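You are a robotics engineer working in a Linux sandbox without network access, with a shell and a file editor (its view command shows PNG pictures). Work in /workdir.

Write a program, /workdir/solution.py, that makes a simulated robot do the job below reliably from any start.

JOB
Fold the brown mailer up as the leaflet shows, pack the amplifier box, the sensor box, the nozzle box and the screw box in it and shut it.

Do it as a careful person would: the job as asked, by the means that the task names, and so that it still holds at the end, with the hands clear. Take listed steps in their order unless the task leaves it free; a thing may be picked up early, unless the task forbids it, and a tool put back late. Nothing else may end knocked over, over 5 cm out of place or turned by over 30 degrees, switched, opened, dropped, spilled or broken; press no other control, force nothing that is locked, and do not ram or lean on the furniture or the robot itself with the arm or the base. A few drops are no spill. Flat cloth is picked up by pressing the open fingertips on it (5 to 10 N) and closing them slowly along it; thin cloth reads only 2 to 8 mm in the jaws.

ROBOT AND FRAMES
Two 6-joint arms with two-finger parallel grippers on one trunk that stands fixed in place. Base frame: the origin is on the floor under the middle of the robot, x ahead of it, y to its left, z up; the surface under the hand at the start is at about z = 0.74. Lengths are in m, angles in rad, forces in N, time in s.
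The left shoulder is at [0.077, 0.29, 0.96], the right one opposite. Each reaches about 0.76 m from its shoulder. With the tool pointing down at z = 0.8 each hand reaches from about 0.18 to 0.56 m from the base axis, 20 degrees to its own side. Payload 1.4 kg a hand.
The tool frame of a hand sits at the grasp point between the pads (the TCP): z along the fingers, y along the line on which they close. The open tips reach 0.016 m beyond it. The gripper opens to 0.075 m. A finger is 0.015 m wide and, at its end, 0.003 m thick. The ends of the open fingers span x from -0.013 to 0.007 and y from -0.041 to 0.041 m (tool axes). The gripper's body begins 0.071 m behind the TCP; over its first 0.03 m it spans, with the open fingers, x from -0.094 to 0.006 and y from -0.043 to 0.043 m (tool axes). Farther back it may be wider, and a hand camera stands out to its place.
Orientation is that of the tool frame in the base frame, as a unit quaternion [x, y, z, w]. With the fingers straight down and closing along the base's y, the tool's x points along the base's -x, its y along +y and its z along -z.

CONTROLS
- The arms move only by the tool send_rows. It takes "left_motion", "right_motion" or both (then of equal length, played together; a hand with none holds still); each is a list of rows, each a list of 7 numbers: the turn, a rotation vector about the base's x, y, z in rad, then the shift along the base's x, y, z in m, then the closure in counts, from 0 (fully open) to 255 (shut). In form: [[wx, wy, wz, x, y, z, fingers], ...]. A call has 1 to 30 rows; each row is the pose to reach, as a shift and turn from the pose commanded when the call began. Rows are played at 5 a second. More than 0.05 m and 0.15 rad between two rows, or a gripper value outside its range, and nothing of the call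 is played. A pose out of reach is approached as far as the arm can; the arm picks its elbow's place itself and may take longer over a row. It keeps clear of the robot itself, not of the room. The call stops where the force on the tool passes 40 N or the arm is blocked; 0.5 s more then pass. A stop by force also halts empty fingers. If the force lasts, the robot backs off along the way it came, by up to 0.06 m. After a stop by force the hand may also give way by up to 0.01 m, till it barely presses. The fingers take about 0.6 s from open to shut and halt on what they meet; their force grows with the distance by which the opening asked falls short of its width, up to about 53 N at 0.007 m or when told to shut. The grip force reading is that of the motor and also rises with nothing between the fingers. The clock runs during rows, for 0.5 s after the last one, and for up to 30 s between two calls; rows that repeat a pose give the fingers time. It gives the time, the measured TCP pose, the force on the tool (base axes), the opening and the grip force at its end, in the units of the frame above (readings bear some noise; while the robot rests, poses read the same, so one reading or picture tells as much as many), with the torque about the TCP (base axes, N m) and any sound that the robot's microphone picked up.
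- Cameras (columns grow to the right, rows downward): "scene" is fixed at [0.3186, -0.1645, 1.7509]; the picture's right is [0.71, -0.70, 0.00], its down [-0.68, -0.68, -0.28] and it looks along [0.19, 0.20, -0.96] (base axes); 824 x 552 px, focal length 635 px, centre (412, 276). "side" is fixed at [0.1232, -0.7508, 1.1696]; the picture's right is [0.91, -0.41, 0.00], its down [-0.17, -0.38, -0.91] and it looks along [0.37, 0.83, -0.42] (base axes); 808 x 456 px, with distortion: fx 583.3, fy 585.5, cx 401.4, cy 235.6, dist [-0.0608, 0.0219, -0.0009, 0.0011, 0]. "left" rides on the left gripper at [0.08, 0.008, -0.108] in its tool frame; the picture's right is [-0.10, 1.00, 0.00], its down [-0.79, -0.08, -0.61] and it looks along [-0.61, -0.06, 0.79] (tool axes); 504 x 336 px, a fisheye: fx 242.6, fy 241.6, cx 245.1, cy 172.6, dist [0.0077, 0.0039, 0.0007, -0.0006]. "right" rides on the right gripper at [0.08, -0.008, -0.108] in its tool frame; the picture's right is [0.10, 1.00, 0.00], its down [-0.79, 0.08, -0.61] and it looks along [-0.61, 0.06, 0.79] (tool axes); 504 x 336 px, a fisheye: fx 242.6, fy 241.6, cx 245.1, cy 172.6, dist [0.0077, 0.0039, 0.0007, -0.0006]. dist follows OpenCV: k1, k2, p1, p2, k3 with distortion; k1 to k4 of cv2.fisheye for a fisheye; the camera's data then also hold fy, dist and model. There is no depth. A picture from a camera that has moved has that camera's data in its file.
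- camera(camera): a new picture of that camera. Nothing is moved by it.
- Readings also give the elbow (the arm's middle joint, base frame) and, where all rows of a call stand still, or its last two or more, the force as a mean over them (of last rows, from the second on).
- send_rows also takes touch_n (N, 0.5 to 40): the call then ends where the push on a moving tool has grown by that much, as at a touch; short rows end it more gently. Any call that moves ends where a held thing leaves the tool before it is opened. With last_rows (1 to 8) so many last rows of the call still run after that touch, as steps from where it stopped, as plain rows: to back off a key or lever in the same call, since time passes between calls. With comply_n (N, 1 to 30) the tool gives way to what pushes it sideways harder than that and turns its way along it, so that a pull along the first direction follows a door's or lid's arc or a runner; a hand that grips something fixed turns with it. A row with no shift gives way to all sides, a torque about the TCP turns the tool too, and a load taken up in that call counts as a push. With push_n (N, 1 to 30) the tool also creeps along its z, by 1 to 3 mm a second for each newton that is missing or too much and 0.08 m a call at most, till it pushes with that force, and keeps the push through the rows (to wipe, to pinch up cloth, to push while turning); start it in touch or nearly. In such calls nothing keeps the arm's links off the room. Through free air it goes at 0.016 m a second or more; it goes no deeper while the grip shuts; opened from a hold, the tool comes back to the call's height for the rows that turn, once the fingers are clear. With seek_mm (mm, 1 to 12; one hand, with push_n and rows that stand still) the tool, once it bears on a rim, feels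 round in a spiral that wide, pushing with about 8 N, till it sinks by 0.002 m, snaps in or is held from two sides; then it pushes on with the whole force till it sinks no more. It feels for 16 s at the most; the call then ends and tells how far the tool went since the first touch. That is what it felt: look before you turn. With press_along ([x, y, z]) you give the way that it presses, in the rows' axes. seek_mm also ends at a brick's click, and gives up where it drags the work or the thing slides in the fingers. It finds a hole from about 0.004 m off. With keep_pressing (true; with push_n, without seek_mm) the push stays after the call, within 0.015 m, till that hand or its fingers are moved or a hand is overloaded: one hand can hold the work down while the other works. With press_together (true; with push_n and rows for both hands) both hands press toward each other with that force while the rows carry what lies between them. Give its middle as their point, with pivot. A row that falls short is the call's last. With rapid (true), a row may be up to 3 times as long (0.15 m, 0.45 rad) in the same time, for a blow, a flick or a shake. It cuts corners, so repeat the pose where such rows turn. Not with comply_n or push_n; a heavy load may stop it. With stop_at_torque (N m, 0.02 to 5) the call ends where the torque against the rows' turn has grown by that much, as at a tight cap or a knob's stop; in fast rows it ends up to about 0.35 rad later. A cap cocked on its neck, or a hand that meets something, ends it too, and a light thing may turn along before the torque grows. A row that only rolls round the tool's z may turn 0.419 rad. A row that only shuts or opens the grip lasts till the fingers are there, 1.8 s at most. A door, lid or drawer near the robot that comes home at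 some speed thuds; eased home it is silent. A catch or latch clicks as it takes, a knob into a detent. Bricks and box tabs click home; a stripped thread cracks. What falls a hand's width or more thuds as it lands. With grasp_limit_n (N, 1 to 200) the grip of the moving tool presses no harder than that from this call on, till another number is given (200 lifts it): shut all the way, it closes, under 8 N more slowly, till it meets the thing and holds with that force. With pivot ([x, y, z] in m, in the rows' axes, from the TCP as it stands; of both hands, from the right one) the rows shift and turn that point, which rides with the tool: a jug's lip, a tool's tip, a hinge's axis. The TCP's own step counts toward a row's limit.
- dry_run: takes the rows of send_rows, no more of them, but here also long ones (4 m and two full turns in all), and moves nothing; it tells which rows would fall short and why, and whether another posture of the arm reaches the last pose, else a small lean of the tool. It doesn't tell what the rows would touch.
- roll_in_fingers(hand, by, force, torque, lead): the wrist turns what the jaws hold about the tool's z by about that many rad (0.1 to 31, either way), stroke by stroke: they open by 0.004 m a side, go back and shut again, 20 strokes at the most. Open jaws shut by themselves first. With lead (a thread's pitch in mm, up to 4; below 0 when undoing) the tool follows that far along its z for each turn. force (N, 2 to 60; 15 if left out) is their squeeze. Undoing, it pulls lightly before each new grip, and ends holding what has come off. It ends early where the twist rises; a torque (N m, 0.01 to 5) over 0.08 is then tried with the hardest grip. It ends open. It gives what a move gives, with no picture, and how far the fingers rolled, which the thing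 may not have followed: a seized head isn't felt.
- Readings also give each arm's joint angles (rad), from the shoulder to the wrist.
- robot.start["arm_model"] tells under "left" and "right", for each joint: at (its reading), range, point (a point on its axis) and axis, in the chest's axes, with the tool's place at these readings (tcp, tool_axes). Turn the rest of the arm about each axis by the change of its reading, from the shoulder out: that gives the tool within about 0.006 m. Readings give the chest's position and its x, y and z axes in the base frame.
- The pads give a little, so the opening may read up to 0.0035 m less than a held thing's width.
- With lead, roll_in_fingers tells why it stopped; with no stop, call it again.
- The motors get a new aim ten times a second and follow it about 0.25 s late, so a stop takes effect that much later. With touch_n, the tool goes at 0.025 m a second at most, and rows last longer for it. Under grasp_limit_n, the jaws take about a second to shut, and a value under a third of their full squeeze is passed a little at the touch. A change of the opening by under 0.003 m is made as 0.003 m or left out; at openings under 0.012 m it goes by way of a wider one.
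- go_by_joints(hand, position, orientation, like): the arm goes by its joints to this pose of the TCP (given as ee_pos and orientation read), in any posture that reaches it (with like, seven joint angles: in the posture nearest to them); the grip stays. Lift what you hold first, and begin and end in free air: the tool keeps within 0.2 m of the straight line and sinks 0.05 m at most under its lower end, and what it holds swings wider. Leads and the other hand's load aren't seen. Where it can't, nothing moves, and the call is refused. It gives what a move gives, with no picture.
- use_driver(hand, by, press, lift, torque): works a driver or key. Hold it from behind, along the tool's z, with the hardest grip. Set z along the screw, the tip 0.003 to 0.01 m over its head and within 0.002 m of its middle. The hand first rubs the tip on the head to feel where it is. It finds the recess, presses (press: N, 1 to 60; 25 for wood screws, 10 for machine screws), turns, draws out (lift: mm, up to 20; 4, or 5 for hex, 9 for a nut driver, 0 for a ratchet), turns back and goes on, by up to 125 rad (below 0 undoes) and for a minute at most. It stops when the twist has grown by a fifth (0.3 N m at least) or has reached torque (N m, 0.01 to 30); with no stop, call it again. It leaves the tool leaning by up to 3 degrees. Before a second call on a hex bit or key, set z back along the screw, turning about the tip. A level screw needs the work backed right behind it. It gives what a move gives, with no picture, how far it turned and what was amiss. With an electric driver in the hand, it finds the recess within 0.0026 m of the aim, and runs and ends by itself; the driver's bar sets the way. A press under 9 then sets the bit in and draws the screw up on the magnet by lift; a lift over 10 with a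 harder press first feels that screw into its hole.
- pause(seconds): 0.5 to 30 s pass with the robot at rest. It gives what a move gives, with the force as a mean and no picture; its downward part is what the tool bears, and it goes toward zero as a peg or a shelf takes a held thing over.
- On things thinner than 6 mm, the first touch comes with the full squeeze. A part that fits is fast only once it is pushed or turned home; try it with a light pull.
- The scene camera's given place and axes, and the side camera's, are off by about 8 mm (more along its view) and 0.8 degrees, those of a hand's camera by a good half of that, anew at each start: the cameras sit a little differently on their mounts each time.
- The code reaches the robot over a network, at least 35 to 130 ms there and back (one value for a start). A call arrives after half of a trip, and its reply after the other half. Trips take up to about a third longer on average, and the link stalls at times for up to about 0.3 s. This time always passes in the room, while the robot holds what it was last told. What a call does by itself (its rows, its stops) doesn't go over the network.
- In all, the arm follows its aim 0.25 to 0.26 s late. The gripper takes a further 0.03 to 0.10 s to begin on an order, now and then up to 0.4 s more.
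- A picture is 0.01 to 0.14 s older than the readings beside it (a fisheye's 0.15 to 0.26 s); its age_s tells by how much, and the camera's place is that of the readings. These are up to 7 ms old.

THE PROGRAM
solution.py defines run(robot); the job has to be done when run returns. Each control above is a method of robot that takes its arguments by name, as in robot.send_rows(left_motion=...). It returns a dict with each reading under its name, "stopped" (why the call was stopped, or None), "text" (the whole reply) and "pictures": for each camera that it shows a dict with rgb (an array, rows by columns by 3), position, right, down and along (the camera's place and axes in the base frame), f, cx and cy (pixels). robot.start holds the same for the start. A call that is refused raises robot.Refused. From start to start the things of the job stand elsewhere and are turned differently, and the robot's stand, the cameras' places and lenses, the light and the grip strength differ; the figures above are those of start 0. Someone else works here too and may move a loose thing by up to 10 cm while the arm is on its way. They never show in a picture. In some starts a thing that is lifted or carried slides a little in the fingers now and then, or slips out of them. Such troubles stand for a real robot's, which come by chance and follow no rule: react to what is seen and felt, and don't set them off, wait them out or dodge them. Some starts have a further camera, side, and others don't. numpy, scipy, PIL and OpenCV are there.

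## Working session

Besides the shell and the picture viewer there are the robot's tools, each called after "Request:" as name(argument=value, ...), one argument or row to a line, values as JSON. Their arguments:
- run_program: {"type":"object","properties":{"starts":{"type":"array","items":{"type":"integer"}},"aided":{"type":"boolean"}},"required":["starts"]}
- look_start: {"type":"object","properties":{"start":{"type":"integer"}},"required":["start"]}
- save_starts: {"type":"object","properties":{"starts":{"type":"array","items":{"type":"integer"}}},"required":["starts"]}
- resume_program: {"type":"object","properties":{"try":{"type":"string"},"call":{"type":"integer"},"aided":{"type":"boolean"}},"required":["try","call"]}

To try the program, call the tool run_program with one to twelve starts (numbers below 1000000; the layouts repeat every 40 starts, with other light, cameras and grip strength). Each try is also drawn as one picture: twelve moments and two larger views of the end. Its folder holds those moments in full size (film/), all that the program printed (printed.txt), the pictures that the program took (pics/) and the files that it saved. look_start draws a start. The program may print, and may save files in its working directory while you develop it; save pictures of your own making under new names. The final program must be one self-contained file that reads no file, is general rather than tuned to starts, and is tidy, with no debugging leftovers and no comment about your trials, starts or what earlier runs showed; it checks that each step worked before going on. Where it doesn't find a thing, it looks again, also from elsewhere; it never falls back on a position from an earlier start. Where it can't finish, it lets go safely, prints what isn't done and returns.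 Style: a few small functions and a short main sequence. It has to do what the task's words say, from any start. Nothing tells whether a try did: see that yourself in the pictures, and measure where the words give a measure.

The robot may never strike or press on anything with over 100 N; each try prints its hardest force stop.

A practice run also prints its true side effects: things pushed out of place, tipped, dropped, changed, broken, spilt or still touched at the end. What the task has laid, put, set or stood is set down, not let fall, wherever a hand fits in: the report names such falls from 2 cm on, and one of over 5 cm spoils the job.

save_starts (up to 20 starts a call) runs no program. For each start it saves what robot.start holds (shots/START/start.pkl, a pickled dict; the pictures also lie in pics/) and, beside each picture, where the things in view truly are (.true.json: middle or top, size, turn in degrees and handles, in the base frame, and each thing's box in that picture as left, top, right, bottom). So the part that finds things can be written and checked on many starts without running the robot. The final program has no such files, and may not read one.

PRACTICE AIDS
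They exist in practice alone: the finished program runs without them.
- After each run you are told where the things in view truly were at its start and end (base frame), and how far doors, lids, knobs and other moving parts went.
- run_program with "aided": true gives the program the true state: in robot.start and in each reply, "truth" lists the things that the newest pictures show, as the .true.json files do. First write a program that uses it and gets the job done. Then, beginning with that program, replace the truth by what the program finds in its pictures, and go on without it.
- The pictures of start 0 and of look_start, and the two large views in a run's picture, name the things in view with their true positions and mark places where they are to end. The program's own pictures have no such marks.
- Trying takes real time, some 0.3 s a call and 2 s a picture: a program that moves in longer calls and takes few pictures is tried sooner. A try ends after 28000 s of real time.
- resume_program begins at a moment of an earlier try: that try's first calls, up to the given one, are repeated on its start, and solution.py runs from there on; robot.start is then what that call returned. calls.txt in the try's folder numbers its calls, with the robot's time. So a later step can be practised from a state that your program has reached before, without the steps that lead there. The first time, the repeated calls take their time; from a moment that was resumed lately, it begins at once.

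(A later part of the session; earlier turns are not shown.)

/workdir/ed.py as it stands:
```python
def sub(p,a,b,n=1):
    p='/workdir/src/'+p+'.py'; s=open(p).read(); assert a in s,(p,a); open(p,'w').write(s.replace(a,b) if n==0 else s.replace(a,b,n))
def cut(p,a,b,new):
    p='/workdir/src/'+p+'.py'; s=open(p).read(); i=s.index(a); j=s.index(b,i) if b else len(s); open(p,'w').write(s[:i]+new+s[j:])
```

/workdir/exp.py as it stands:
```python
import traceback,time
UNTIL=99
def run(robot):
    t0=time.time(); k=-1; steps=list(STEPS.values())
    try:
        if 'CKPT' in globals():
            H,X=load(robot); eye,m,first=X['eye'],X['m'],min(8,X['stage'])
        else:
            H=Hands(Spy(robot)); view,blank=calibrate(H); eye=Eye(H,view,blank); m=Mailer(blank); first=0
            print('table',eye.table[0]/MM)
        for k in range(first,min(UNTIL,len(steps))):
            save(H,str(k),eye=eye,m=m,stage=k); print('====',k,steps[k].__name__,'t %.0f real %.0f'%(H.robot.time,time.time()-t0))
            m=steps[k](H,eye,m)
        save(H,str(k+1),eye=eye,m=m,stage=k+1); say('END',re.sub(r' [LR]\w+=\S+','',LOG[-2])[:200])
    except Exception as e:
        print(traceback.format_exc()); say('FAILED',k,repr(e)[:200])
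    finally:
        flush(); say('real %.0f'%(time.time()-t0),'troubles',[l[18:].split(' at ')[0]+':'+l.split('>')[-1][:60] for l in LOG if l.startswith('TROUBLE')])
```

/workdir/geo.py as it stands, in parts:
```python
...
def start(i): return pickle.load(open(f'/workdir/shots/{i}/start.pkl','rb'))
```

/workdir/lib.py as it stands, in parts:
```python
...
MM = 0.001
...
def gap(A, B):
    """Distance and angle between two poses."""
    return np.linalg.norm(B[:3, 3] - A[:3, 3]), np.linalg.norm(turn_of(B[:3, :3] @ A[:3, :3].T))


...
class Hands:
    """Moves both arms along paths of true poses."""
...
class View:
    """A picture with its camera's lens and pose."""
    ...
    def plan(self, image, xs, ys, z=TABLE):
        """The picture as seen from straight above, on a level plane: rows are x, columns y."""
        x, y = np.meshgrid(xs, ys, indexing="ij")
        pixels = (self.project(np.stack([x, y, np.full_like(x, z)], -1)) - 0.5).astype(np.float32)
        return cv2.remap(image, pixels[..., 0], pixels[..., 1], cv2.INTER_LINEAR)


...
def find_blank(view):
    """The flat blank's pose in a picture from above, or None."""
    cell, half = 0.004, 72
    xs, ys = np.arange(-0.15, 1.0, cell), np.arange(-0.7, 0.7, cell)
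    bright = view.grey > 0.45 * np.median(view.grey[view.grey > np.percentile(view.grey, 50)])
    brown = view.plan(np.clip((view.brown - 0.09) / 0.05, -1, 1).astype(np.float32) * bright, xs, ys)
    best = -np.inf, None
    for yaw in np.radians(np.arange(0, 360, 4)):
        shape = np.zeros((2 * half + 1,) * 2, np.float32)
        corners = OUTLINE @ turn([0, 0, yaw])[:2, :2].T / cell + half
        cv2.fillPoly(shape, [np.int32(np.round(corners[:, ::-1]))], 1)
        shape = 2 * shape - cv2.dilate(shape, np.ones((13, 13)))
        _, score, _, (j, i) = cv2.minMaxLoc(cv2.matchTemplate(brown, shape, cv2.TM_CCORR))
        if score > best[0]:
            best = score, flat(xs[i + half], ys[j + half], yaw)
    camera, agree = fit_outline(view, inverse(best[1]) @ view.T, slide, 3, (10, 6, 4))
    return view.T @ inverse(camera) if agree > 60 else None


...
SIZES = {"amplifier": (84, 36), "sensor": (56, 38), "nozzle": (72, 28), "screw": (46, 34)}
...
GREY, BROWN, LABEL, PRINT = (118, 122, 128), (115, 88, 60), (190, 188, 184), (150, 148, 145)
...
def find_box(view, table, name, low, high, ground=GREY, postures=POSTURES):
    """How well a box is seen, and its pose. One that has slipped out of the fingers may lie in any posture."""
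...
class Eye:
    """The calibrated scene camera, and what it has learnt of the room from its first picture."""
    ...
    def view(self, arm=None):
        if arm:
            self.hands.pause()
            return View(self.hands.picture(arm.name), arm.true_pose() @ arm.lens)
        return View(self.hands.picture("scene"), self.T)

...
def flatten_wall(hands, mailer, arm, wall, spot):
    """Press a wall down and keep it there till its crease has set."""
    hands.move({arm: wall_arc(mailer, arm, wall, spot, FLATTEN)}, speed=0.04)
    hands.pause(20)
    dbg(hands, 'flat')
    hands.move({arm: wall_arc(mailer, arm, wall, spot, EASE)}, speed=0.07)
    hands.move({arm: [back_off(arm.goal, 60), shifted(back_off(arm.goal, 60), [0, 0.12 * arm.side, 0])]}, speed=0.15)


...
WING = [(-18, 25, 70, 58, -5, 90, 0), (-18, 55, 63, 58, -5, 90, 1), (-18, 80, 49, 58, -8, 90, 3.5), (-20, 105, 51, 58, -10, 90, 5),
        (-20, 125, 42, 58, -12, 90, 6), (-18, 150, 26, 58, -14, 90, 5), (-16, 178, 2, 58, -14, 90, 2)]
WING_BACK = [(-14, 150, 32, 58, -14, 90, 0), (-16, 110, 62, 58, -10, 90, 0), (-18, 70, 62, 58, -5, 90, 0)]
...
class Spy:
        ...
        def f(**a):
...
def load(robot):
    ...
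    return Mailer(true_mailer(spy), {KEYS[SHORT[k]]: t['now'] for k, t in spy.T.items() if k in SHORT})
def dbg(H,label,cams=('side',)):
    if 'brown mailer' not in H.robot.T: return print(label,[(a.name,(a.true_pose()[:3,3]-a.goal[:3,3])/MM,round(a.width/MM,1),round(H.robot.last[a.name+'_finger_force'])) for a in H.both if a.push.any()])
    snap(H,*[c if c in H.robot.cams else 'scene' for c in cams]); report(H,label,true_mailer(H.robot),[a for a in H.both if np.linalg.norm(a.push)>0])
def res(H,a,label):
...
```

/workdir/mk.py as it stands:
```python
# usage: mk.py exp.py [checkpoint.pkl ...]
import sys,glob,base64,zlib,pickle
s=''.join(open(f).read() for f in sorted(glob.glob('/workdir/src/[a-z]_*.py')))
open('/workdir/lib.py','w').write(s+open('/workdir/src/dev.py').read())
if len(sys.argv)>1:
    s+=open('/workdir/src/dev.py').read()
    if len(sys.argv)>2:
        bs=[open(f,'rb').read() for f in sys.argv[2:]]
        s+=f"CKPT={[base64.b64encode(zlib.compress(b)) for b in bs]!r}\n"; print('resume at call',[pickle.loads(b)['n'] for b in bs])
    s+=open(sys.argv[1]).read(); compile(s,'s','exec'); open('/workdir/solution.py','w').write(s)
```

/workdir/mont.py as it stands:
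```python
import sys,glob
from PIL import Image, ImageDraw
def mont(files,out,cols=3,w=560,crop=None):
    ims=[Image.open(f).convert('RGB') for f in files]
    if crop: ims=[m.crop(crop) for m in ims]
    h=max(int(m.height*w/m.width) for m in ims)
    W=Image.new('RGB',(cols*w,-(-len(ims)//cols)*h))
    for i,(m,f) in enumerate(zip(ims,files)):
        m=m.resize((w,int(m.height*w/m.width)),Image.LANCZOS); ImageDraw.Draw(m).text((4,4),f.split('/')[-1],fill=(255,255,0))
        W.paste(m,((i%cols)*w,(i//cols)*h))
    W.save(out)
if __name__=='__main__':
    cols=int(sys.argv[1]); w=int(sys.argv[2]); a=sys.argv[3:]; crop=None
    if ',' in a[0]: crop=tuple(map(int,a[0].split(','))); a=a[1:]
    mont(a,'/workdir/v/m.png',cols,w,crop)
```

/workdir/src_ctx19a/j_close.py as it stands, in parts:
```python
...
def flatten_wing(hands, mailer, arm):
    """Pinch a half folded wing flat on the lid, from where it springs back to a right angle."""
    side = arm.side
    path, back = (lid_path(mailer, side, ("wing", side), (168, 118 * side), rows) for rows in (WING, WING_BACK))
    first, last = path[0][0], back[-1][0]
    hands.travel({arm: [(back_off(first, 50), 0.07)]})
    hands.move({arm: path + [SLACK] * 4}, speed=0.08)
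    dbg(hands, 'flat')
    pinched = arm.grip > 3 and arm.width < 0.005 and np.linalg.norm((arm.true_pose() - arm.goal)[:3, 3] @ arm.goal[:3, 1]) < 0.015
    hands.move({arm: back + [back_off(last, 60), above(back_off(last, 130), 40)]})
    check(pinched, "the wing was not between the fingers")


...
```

```bash
cd /workdir && cat > e1.py <<'E'
from ed import *
sub('c_vision','''    brown = view.plan(np.clip((view.brown - 0.09) / 0.05, -1, 1).astype(np.float32) * bright, xs, ys)
''','''    table = np.percentile(view.plan(view.brown, np.arange(0.35, 0.6, cell), np.arange(-0.35, 0.35, cell)), 25)
    brown = view.plan(np.float32(np.clip((view.brown - table - 0.11) / 0.05, -1, 1) * bright), xs, ys)
''')
sub('j_close','''        (-20, 125, 42, 58, -12, 90, 6), (-18, 150, 26, 58, -14, 90, 5), (-16, 178, 2, 58, -14, 90, 2)]''',
'''        (-20, 125, 43, 58, -12, 90, 7.5), (-20, 138, 40, 58, -13, 90, 8.5), (-18, 155, 22, 58, -14, 90, 6), (-16, 178, 2, 58, -14, 90, 2)]''')
sub('j_close','''    dbg(hands, 'flat')
''','''    dbg(hands, 'flat', arms=[arm])
''')
sub('dev','def dbg(H,label,cams=(\'side\',)):','def dbg(H,label,cams=(\'side\',),arms=()):')
sub('dev','[a for a in H.both if np.linalg.norm(a.push)>0])','[a for a in H.both if np.linalg.norm(a.push)>0 or a in arms])')
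E
python3 e1.py && python3 mk.py && cat > t34.py <<'E'
from lib import *
import json,glob,pickle,sys
def pic(f):
    j=json.load(open(f[:-4]+'.json')); j['rgb']=cv2.imread(f)[...,::-1].copy(); return j
out=[]
for d in sorted(glob.glob('runs/11[46]_start*/'))+sorted(glob.glob('runs/109_start*/')):
    v=View(pic(d+'pics/003_scene.png')); b=find_blank(v)
    t=[x for x in json.load(open(d+'pics/003_scene.true.json'))] if 0 else None
    try: ref=pickle.load(open(d+'cal.pkl','rb'))['blank']
    except Exception: ref=None
    out.append(d.split('start')[1][:-1]+':'+('None' if b is None else str(np.int32(b[:2,3]/MM)) if ref is None else '%.1f'%(gap(b,ref)[0]/MM)))
say(*out)
E
time python3 t34.py; grep -h -A3 "TROUBLE" runs/116_start{40,44,52,59,54,60}/log.txt | cut -c1-220
```

```text
11:0.0 16:0.0 18:0.0 24:2.3 25:0.1 26:0.0 27:0.0 28:0.0 29:0.0 3:0.0 7:0.1 9:0.0 27:0.0 28:0.0 40:0.0 41:0.0 44:0.2 45:[436  99] 48:0.0 52:0.0 54:0.0 59:0.0 60:0.1 61:0.0 11:0.1 13:0.0 15:0.0 16:0.0 17:0.0 18:0.0 2:0.0 22:0.1 23:0.0 24:2.3 6:0.0 7:0.1
TROUBLE <function roll_side at 0x7faca84a99e0> Failed('the inner wall does not go in')
[291] trouble: Rfe=96 Ro=89 Rt=75 F=79 Ri=19 Rbe=90 Lfe=93 B=92 Lbe=87 lid=-24? flap=-2? | ([0.404, -0.006, 0.741], 1.0, 0)
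      left tip [-8.8 23.2  3.6] goal [-0.  24.5  4. ] F [-4.3  4.5 21.6] w 63.3 g 0.0 rot 1.5
      right tip [ -1.5 -92.7  55.5] goal [  2.5 -89.2  40. ] F [-8.8 -6.  22.8] w 43.3 g 0.1 rot 1.6
--
TROUBLE <function stroke at 0x7f78b24b07c0> Stopped('stopped in row 23 (right hand): the force on the tool passed its limit at 40 N (the readings are from after the stop); the commanded pose is 
[126] trouble:  | ([0.414, -0.051, 0.742], 80.0, 0)
[134] SEE q0.97 [417.8 -51.4] 79.9 err [ 3.8 -0.4] -0.1 Lbe=20/0? Rbe=20/0?
[138] SEE q0.97 [440.3 -59.6] 89.6 err [ 4.3 -0.6] -0.4 Lbe=11/0? Rbe=20/0?
--
TROUBLE <function roll_side at 0x7f78b24b19e0> Stopped('stopped in row 6 (left hand): the force on the tool passed its limit at 40 N (the readings are from after the stop); the commanded pose is no
[319] trouble: Rfe=90 Rt=89 Ri=90 Ro=90 Lfe=94? F=91 Lo=11 Lt=16 Li=5 Rbe=90 B=88 Lbe=89? lid=-25? flap=-3? | ([0.406, 0.005, 0.741], 0.0, 0)
      right tip [  3.2 -23.3   6. ] goal [  3.7 -26.4   4. ] F [ 1.4  1.1 -0.7] w 40.0 g 0.0 rot 1.2
[326] SEE q0.94 [407.6   2.6] -0.0 err [ 3.6 -1.4] -0.0 F=90/91? B=90/88? lid=-26/-25? Lfe=90/94? Rfe=90/90? Lbe=90/89? Rbe=90/90? Lo=12/11? Ro=91/90? Lt=4/16? Rt=90/89? Li=12/5 Ri=90/90?
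--
TROUBLE <function stroke at 0x7f47cd8b07c0> Stopped('stopped in row 30 (right hand): the force on the tool passed its limit at 40 N (the readings are from after the stop); the commanded pose is 
[126] trouble:  | ([0.448, 0.043, 0.742], -82.0, 0)
[134] SEE q0.98 [448.1  41.5] -81.9 err [ 0.1 -1.5] 0.1
[138] SEE q0.98 [441.3  59.7] -89.5 err [ 0.3 -1.3] -0.5
--
TROUBLE <function stroke at 0x7f0a094647c0> Stopped('stopped in row 21 (right hand): the force on the tool passed its limit at 40 N (the readings are from after the stop); the commanded pose is 
[121] trouble:  | ([0.33, 0.022, 0.742], 33.0, 0)
[129] SEE q0.97 [329.3  20.9] 33.3 err [-0.7 -1.1] 0.3 Lfe=9/-0? Rfe=17/0?
[134] SEE q0.96 [346.5 -41. ] 70.2 err [-0.5 -2. ] 0.2 Lfe=11/-0?
--
TROUBLE <function move_box at 0x7fe1822ae160> Stopped('stopped in row 4 (left hand): the held thing left the tool; the commanded pose is now the measured one')
[88] trouble:  | ([0.387, 0.132, 0.741], -13.0, 0)
   box amplifier 0.88 [318.  387.2]
   box sensor 0.79 [568.7 323.9]
--
TROUBLE <function move_box at 0x7fe1822ae160> Stopped('stopped in row 4 (right hand): the held thing left the tool; the commanded pose is now the measured one')
[125] trouble:  | ([0.387, 0.132, 0.741], -13.0, 0)
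   box amplifier 0.87 [327.  388.2]
   box sensor 0.79 [586.7 366.9]
--
TROUBLE <function move_box at 0x7f3e8822a160> Failed('the box has been moved')
[323] trouble: Li=88 Ri=90? Lt=91 Rt=90? Lfe=90 Rfe=90? Lo=90 Lbe=90 B=90 F=91 lid=-24 flap=-2 Ro=90? Rbe=90? | ([0.406, 0.002, 0.741], -1.0, 0)
[327] SEE q0.98 [407.1   1.3] -1.0 err [ 1.1 -0.7] 0.0 F=90/91? B=90/90? lid=-22/-24? Lfe=90/90? Rfe=90/90? Lbe=90/90? Rbe=90/90? Lo=90/90? Ro=90/90? Lt=90/91? Rt=90/90? Li=90/88? Ri=90/90?
   packed amplifier 0.54 [  1.8 -12.4   0. ]
real	0m26.677s
user	0m23.043s
sys	0m1.606s
```

Request:
save_starts(
  starts=[80,81,82,83,84,85,86,87,88,89,90,91,92,93,94,95,96,97,98,99],
)

```text
shots/80: start.pkl, pics/000_scene.true.json, pics/000_right.true.json, pics/000_left.true.json, pics/000_side.true.json
shots/81: start.pkl, pics/000_scene.true.json, pics/000_right.true.json, pics/000_left.true.json, pics/000_side.true.json
shots/82: start.pkl, pics/000_scene.true.json, pics/000_right.true.json, pics/000_left.true.json, pics/000_side.true.json
shots/83: start.pkl, pics/000_scene.true.json, pics/000_right.true.json, pics/000_left.true.json, pics/000_side.true.json
shots/84: start.pkl, pics/000_scene.true.json, pics/000_right.true.json, pics/000_left.true.json, pics/000_side.true.json
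shots/85: start.pkl, pics/000_scene.true.json, pics/000_right.true.json, pics/000_left.true.json, pics/000_side.true.json
shots/86: start.pkl, pics/000_scene.true.json, pics/000_right.true.json, pics/000_left.true.json, pics/000_side.true.json
shots/87: start.pkl, pics/000_scene.true.json, pics/000_right.true.json, pics/000_left.true.json, pics/000_side.true.json
shots/88: start.pkl, pics/000_scene.true.json, pics/000_right.true.json, pics/000_left.true.json, pics/000_side.true.json
shots/89: start.pkl, pics/000_scene.true.json, pics/000_right.true.json, pics/000_left.true.json, pics/000_side.true.json
shots/90: start.pkl, pics/000_scene.true.json, pics/000_right.true.json, pics/000_left.true.json, pics/000_side.true.json
shots/91: start.pkl, pics/000_scene.true.json, pics/000_right.true.json, pics/000_left.true.json, pics/000_side.true.json
shots/92: start.pkl, pics/000_scene.true.json, pics/000_right.true.json, pics/000_left.true.json, pics/000_side.true.json
shots/93: start.pkl, pics/000_scene.true.json, pics/000_right.true.json, pics/000_left.true.json, pics/000_side.true.json
shots/94: start.pkl, pics/000_scene.true.json, pics/000_right.true.json, pics/000_left.true.json, pics/000_side.true.json
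shots/95: start.pkl, pics/000_scene.true.json, pics/000_right.true.json, pics/000_left.true.json, pics/000_side.true.json
shots/96: start.pkl, pics/000_scene.true.json, pics/000_right.true.json, pics/000_left.true.json, pics/000_side.true.json
shots/97: start.pkl, pics/000_scene.true.json, pics/000_right.true.json, pics/000_left.true.json, pics/000_side.true.json
shots/98: start.pkl, pics/000_scene.true.json, pics/000_right.true.json, pics/000_left.true.json, pics/000_side.true.json
shots/99: start.pkl, pics/000_scene.true.json, pics/000_right.true.json, pics/000_left.true.json, pics/000_side.true.json
```

```bash
cd /workdir && cat > t35.py <<'E'
from lib import *
import json,glob,pickle,sys
for s in map(int,sys.argv[1:]):
    st=pickle.load(open(f'shots/{s}/start.pkl','rb')); T=json.load(open(f'shots/{s}/pics/000_scene.true.json'))
    T=T if isinstance(T,list) else T.get('things',T.get('truth'))
    T={t['name']:t for t in T}
    class R: start=st
    H=Hands(R); v=View(st['pictures']['scene']); b=find_blank(v)
    m=T.get('brown mailer') or T.get('brown mailer inside top')
    o=f"{s} grey {np.median(v.grey[200:350,350:500]):.0f} "
    if b is None: say(o,'no blank'); continue
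    o+='blank err %s '%np.int32((b[:2,3]-m['centre'][:2])/MM) if m else ''
    e=Eye(H,v,b); o+='brown %.2f %.2f tab %s'%(*e.brown,np.int32(e.table[0]/MM))
    for n in SIZES:
        sc,p=find_box(v,e.table,n,e.table[0],e.table[1]+[0.1,0],GREY,[LABEL_UP]); t=T.get(n+' box')
        o+=' %s %.2f/%s'%(n[:3],sc,'%.0f'%(np.linalg.norm(p[:2,3]-t['centre'][:2])/MM) if t else '-')
    for c in ('left','right'):
        w=View(st['pictures'][c]); o+=' %s %.0f'%(c[0],np.percentile(w.grey,80))
    say(o)
E
time (python3 t35.py 80 81 82 83 84 85 86 87 88 89 > o1.txt & python3 t35.py 90 91 92 93 94 95 96 97 98 99 > o2.txt; wait); cat o1.txt o2.txt
```

```text
80 grey 124 blank err [9 0] brown -0.01 0.14 tab [ 315 -430] amp 0.88/13 sen 0.51/14 noz 0.78/7 scr 0.74/9 l 177 r 149
81 grey 132 blank err [12 16] brown -0.03 0.12 tab [ 212 -466] amp 0.52/199 sen 0.78/23 noz 0.80/19 scr 0.82/19 l 155 r 167
82 grey 131 blank err [-11  12] brown -0.09 0.06 tab [ 292 -522] amp 0.86/15 sen 0.68/14 noz 0.44/227 scr 0.80/25 l 167 r 178
83 grey 156 blank err [-3 21] brown -0.03 0.12 tab [ 244 -306] amp 0.85/25 sen 0.79/25 noz 0.72/22 scr 0.76/23 l 166 r 210
84 grey 134 blank err [-21  15] brown -0.08 0.07 tab [ 223 -361] amp 0.54/327 sen 0.51/313 noz 0.66/23 scr 0.68/24 l 159 r 163
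85 grey 127 blank err [12  3] brown -0.01 0.15 tab [ 313 -375] amp 0.83/16 sen 0.77/16 noz 0.77/8 scr 0.76/9 l 143 r 127
86 grey 142 blank err [-2 -2] brown -0.06 0.09 tab [ 298 -330] amp 0.84/4 sen 0.75/1 noz 0.77/6 scr 0.80/5 l 140 r 164
87 grey 158 blank err [1 0] brown -0.04 0.10 tab [ 165 -535] amp 0.77/7 sen 0.78/5 noz 0.47/289 scr 0.38/392 l 218 r 202
88 grey 173 blank err [5 9] brown -0.04 0.10 tab [ 250 -371] amp 0.55/338 sen 0.76/11 noz 0.81/12 scr 0.79/12 l 169 r 229
89 grey 133 blank err [ 9 -8] brown -0.03 0.12 tab [ 313 -390] amp 0.53/483 sen 0.79/13 noz 0.72/13 scr 0.76/14 l 152 r 153
90 grey 102 blank err [ 13 -15] brown -0.05 0.07 tab [ 264 -438] amp 0.51/483 sen 0.48/623 noz 0.74/19 scr 0.80/16 l 198 r 172
91 grey 135 blank err [-4 -5] brown -0.02 0.10 tab [ 290 -522] amp 0.85/12 sen 0.83/10 noz 0.79/6 scr 0.80/5 l 119 r 143
92 grey 144 blank err [  5 -17] brown -0.03 0.12 tab [ 305 -550] amp 0.86/14 sen 0.74/14 noz 0.75/20 scr 0.80/22 l 118 r 145
93 grey 162 blank err [-14  -8] brown -0.03 0.11 tab [ 334 -486] amp 0.89/16 sen 0.80/16 noz 0.51/14 scr 0.82/16 l 146 r 182
94 grey 130 blank err [ 3 26] brown -0.01 0.14 tab [ 252 -299] amp 0.53/461 sen 0.81/27 noz 0.72/29 scr 0.72/30 l 146 r 166
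95 grey 127 blank err [10 -8] brown 0.02 0.17 tab [ 206 -437] amp 0.85/10 sen 0.70/10 noz 0.69/18 scr 0.70/18 l 143 r 166
96 grey 155 blank err [ -4 -10] brown -0.00 0.14 tab [ 195 -435] amp 0.71/15 sen 0.53/531 noz 0.82/9 scr 0.85/9 l 168 r 197
97 grey 140 blank err [6 2] brown -0.05 0.10 tab [ 298 -377] amp 0.82/11 sen 0.78/12 noz 0.78/4 scr 0.76/2 l 159 r 177
98 grey 160 blank err [  2 -20] brown -0.01 0.14 tab [ 250 -498] amp 0.86/20 sen 0.78/21 noz 0.75/21 scr 0.82/21 l 147 r 193
99 grey 91 blank err [18 -7] brown -0.00 0.14 tab [ 217 -384] amp 0.53/564 sen 0.51/263 noz 0.51/18 scr 0.77/17 l 130 r 151
real	1m22.709s
user	2m32.283s
sys	0m2.406s
```

```bash
cd /workdir && python3 mont.py 2 700 shots/99/pics/000_scene.png shots/90/pics/000_scene.png shots/84/pics/000_scene.png shots/87/pics/000_scene.png; sed -n 1,56p src/g_fold.py; sed -n '/^def drag/,/^def lid_and_front/p' src/g_fold.py
```

```text
# ---------------------------------------------------------------- folding

DOWN = np.array([0, 0, -1.0])


def at(frame, x, y, z, yaw=0, lean=0, toward=0, pad=0.0):
    """A hand's pose in a frame, in mm and degrees. With pad, the place is that of the point so
    far along the closing line, as a rule one fingertip."""
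    return frame @ pose(attitude(yaw, lean, toward), MM * np.array([x, y, z])) @ pose(p=[0, -pad * MM, 0])


def along(frame, *force):
    return frame[:3, :3] @ np.array(force, float)


def turned(frame, degrees):
    return frame @ pose(turn([0, 0, np.radians(degrees)]))


def above(T, height):
    return shifted(T, [0, 0, height * MM])


def at_least(T, height):
    """A pose, raised if it is less than this high over the table."""
    return shifted(T, [0, 0, max(0.0, TABLE + height - T[2, 3])])


def landing(T):
    """The last centimetre of a way down, in steps short enough for a soft touch."""
    return [above(T, height) for height in (14, 11, 8, 5, 2.5, 0)]


def edge_lift(hands, arm, R, shapes, panel, spot, hinge, squeeze, opening=OPEN, speed=0.07, presses=(4, 6, 9)):
    """Bear on a flat panel's edge with the open hand's outer pad and carry it up through these shapes.
    If the finger rides over the edge, it tries again and presses harder on the table."""
    def hand(shape, out=0.0):
        return pose(R, shape.point(panel, *spot) + out * MM * shape.outward(panel) - R[:, 1] * arm.side * opening / 2)

    first, inward = shapes[0], -shapes[0].outward(panel)
    rise = [(hand(shape, -2), squeeze * unit((hinge - shape.point(panel, *spot)) * [1, 1, 0.6])) for shape in shapes[1:]]
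    for press in presses:
        follow(hands, {arm: [(above(hand(first, 7), 50), opening, SLACK), *landing(hand(first, 7)), press * DOWN, hand(first, 7),
                             (hand(first), 0.6 * squeeze * inward + press * DOWN), hand(first),
                             (hand(first, -2), squeeze * inward + (press - 1) * DOWN)]})
        print('   edge', press, (arm.true_pose() - arm.goal)[:3, 3] @ inward / MM)
        if (arm.true_pose() - arm.goal)[:3, 3] @ inward < 0.016:
            break
    hands.move({arm: rise + [SLACK, hand(shapes[3], 25)]}, speed=speed)


def follow(hands, paths, speed=0.07):
    """Go to the paths' beginnings briskly and follow them with care."""
    hands.travel({arm: path[:1] for arm, path in paths.items()})
    hands.move({arm: path[1:] for arm, path in paths.items()}, speed=speed)

def drag(hands, points, places, force=7):
    """Press each hand's shut fingers on a point of the mailer and take it through these places."""
    paths = {}
    for arm, point in points.items():
        R = attitude(-90 * arm.side, 20, -90 * arm.side)
        track = [pose(R, apply(place, np.r_[point, CARD + MM])) for place in places]
        down = np.array([0, 0, -force])
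        paths[arm] = press_path(track[0], down)
        paths[arm] += [(B, down + 0.55 * force * unit(B[:3, 3] - A[:3, 3])) for A, B in zip(track, track[1:])]
        paths[arm] += [track[-1], down, SLACK, above(track[-1], 70)]
    follow(hands, paths, 0.08)


SPOTS = MM * np.array([(u, side * v) for u, v in ((-83, 115), (83, 115), (0, 135), (0, 180), (175, 105), (240, 50))
                       for side in (1, -1)])


def stroke(hands, start, goal, near):
    """Drag the flat blank from one place toward another. The fingers hold best on small panels
    far from the middle."""
    places = [between(start, goal, t) for t in np.linspace(0, 1, 7)]
    tracks = np.array([apply(place, np.c_[SPOTS, np.zeros(len(SPOTS))]) for place in places])
    beyond = np.maximum(0, near - tracks[..., 0].min(0)) + np.maximum(0, tracks[..., 0].max(0) - 0.56)
    drag(hands, {arm: SPOTS[np.argmax((arm.side * tracks[..., 1]).min(0) - 10 * beyond)] for arm in hands.both}, places)


def touch(shape, panel, spot, R, force=0, drag=0):
    """A waypoint on which shut fingers push a panel on, sliding toward its crease if there is drag."""
    return pose(R, shape.point(panel, *spot)), force * (shape.normal(panel) - drag * shape.outward(panel))


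def back_off(T, by):
    return T @ pose(p=[0, 0, -by * MM])


# ---------------------------------------------------------------- back and front wall, lid to one side

# The wall's angle, the hand's lean, its push and the share of that which goes into friction.
FLATTEN = [(140, 27, 13, 0.45), (147, 22, 22, 0.45)]
EASE = [(138, 27, 6, 0.45), (125, 35, 2, 0.45), (105, 45, 0, 0), (80, 55, 0, 0), (55, 58, 0, 0)]


def lid_and_front_hand(hands, mailer):
```

View /workdir/v/m.png

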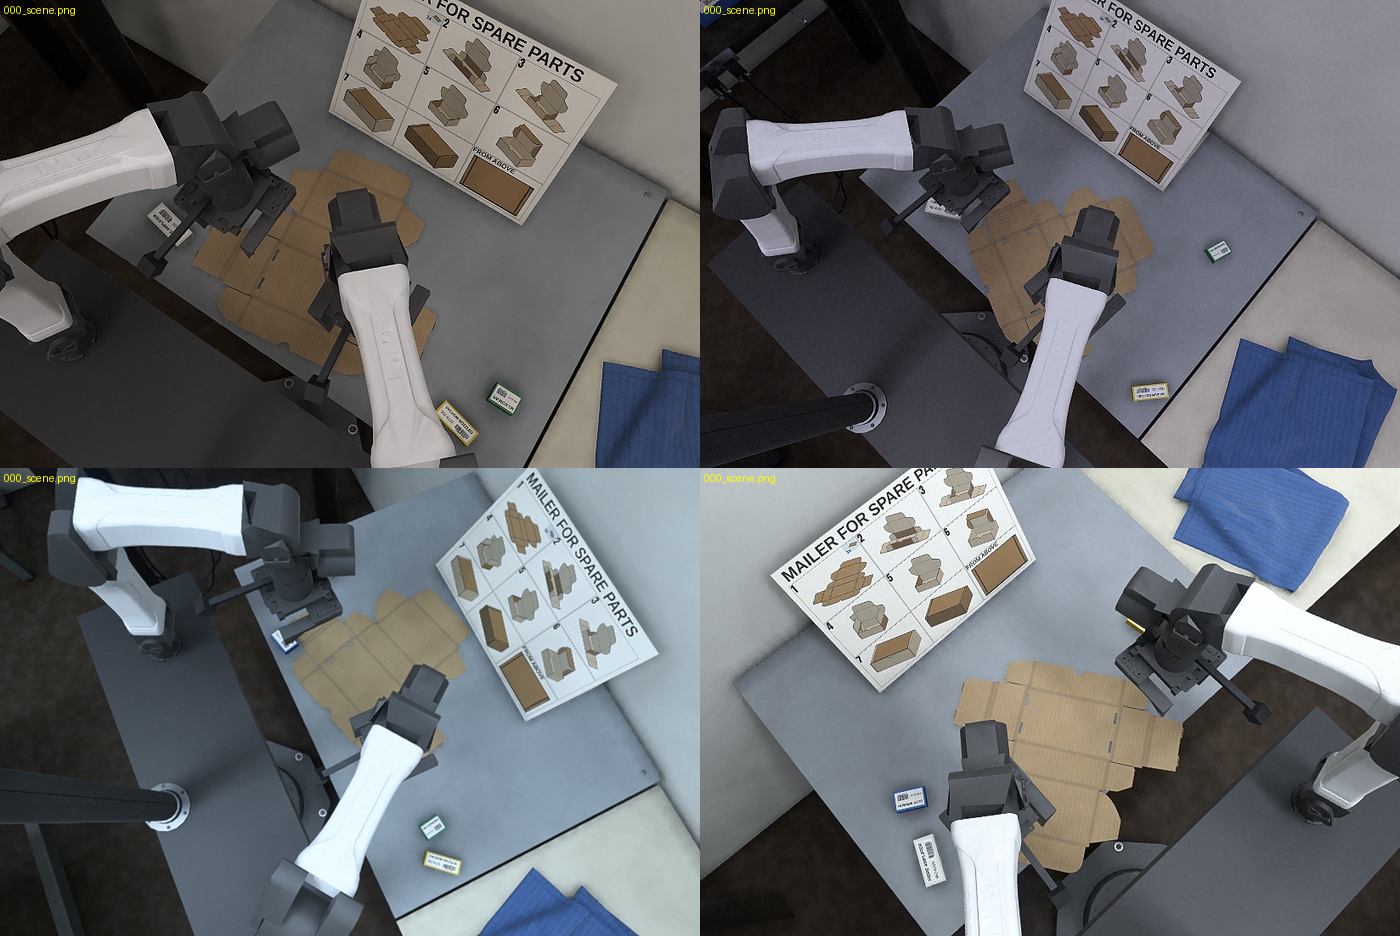

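```bash
cd /workdir && cat > e1.py <<'E'
from ed import *
sub('j_close','arm.goal[:3, 1]) < 0.015','arm.goal[:3, 1]) < 0.018')
E
python3 e1.py && python3 mk.py exp.py
```

```text
(no output)
```

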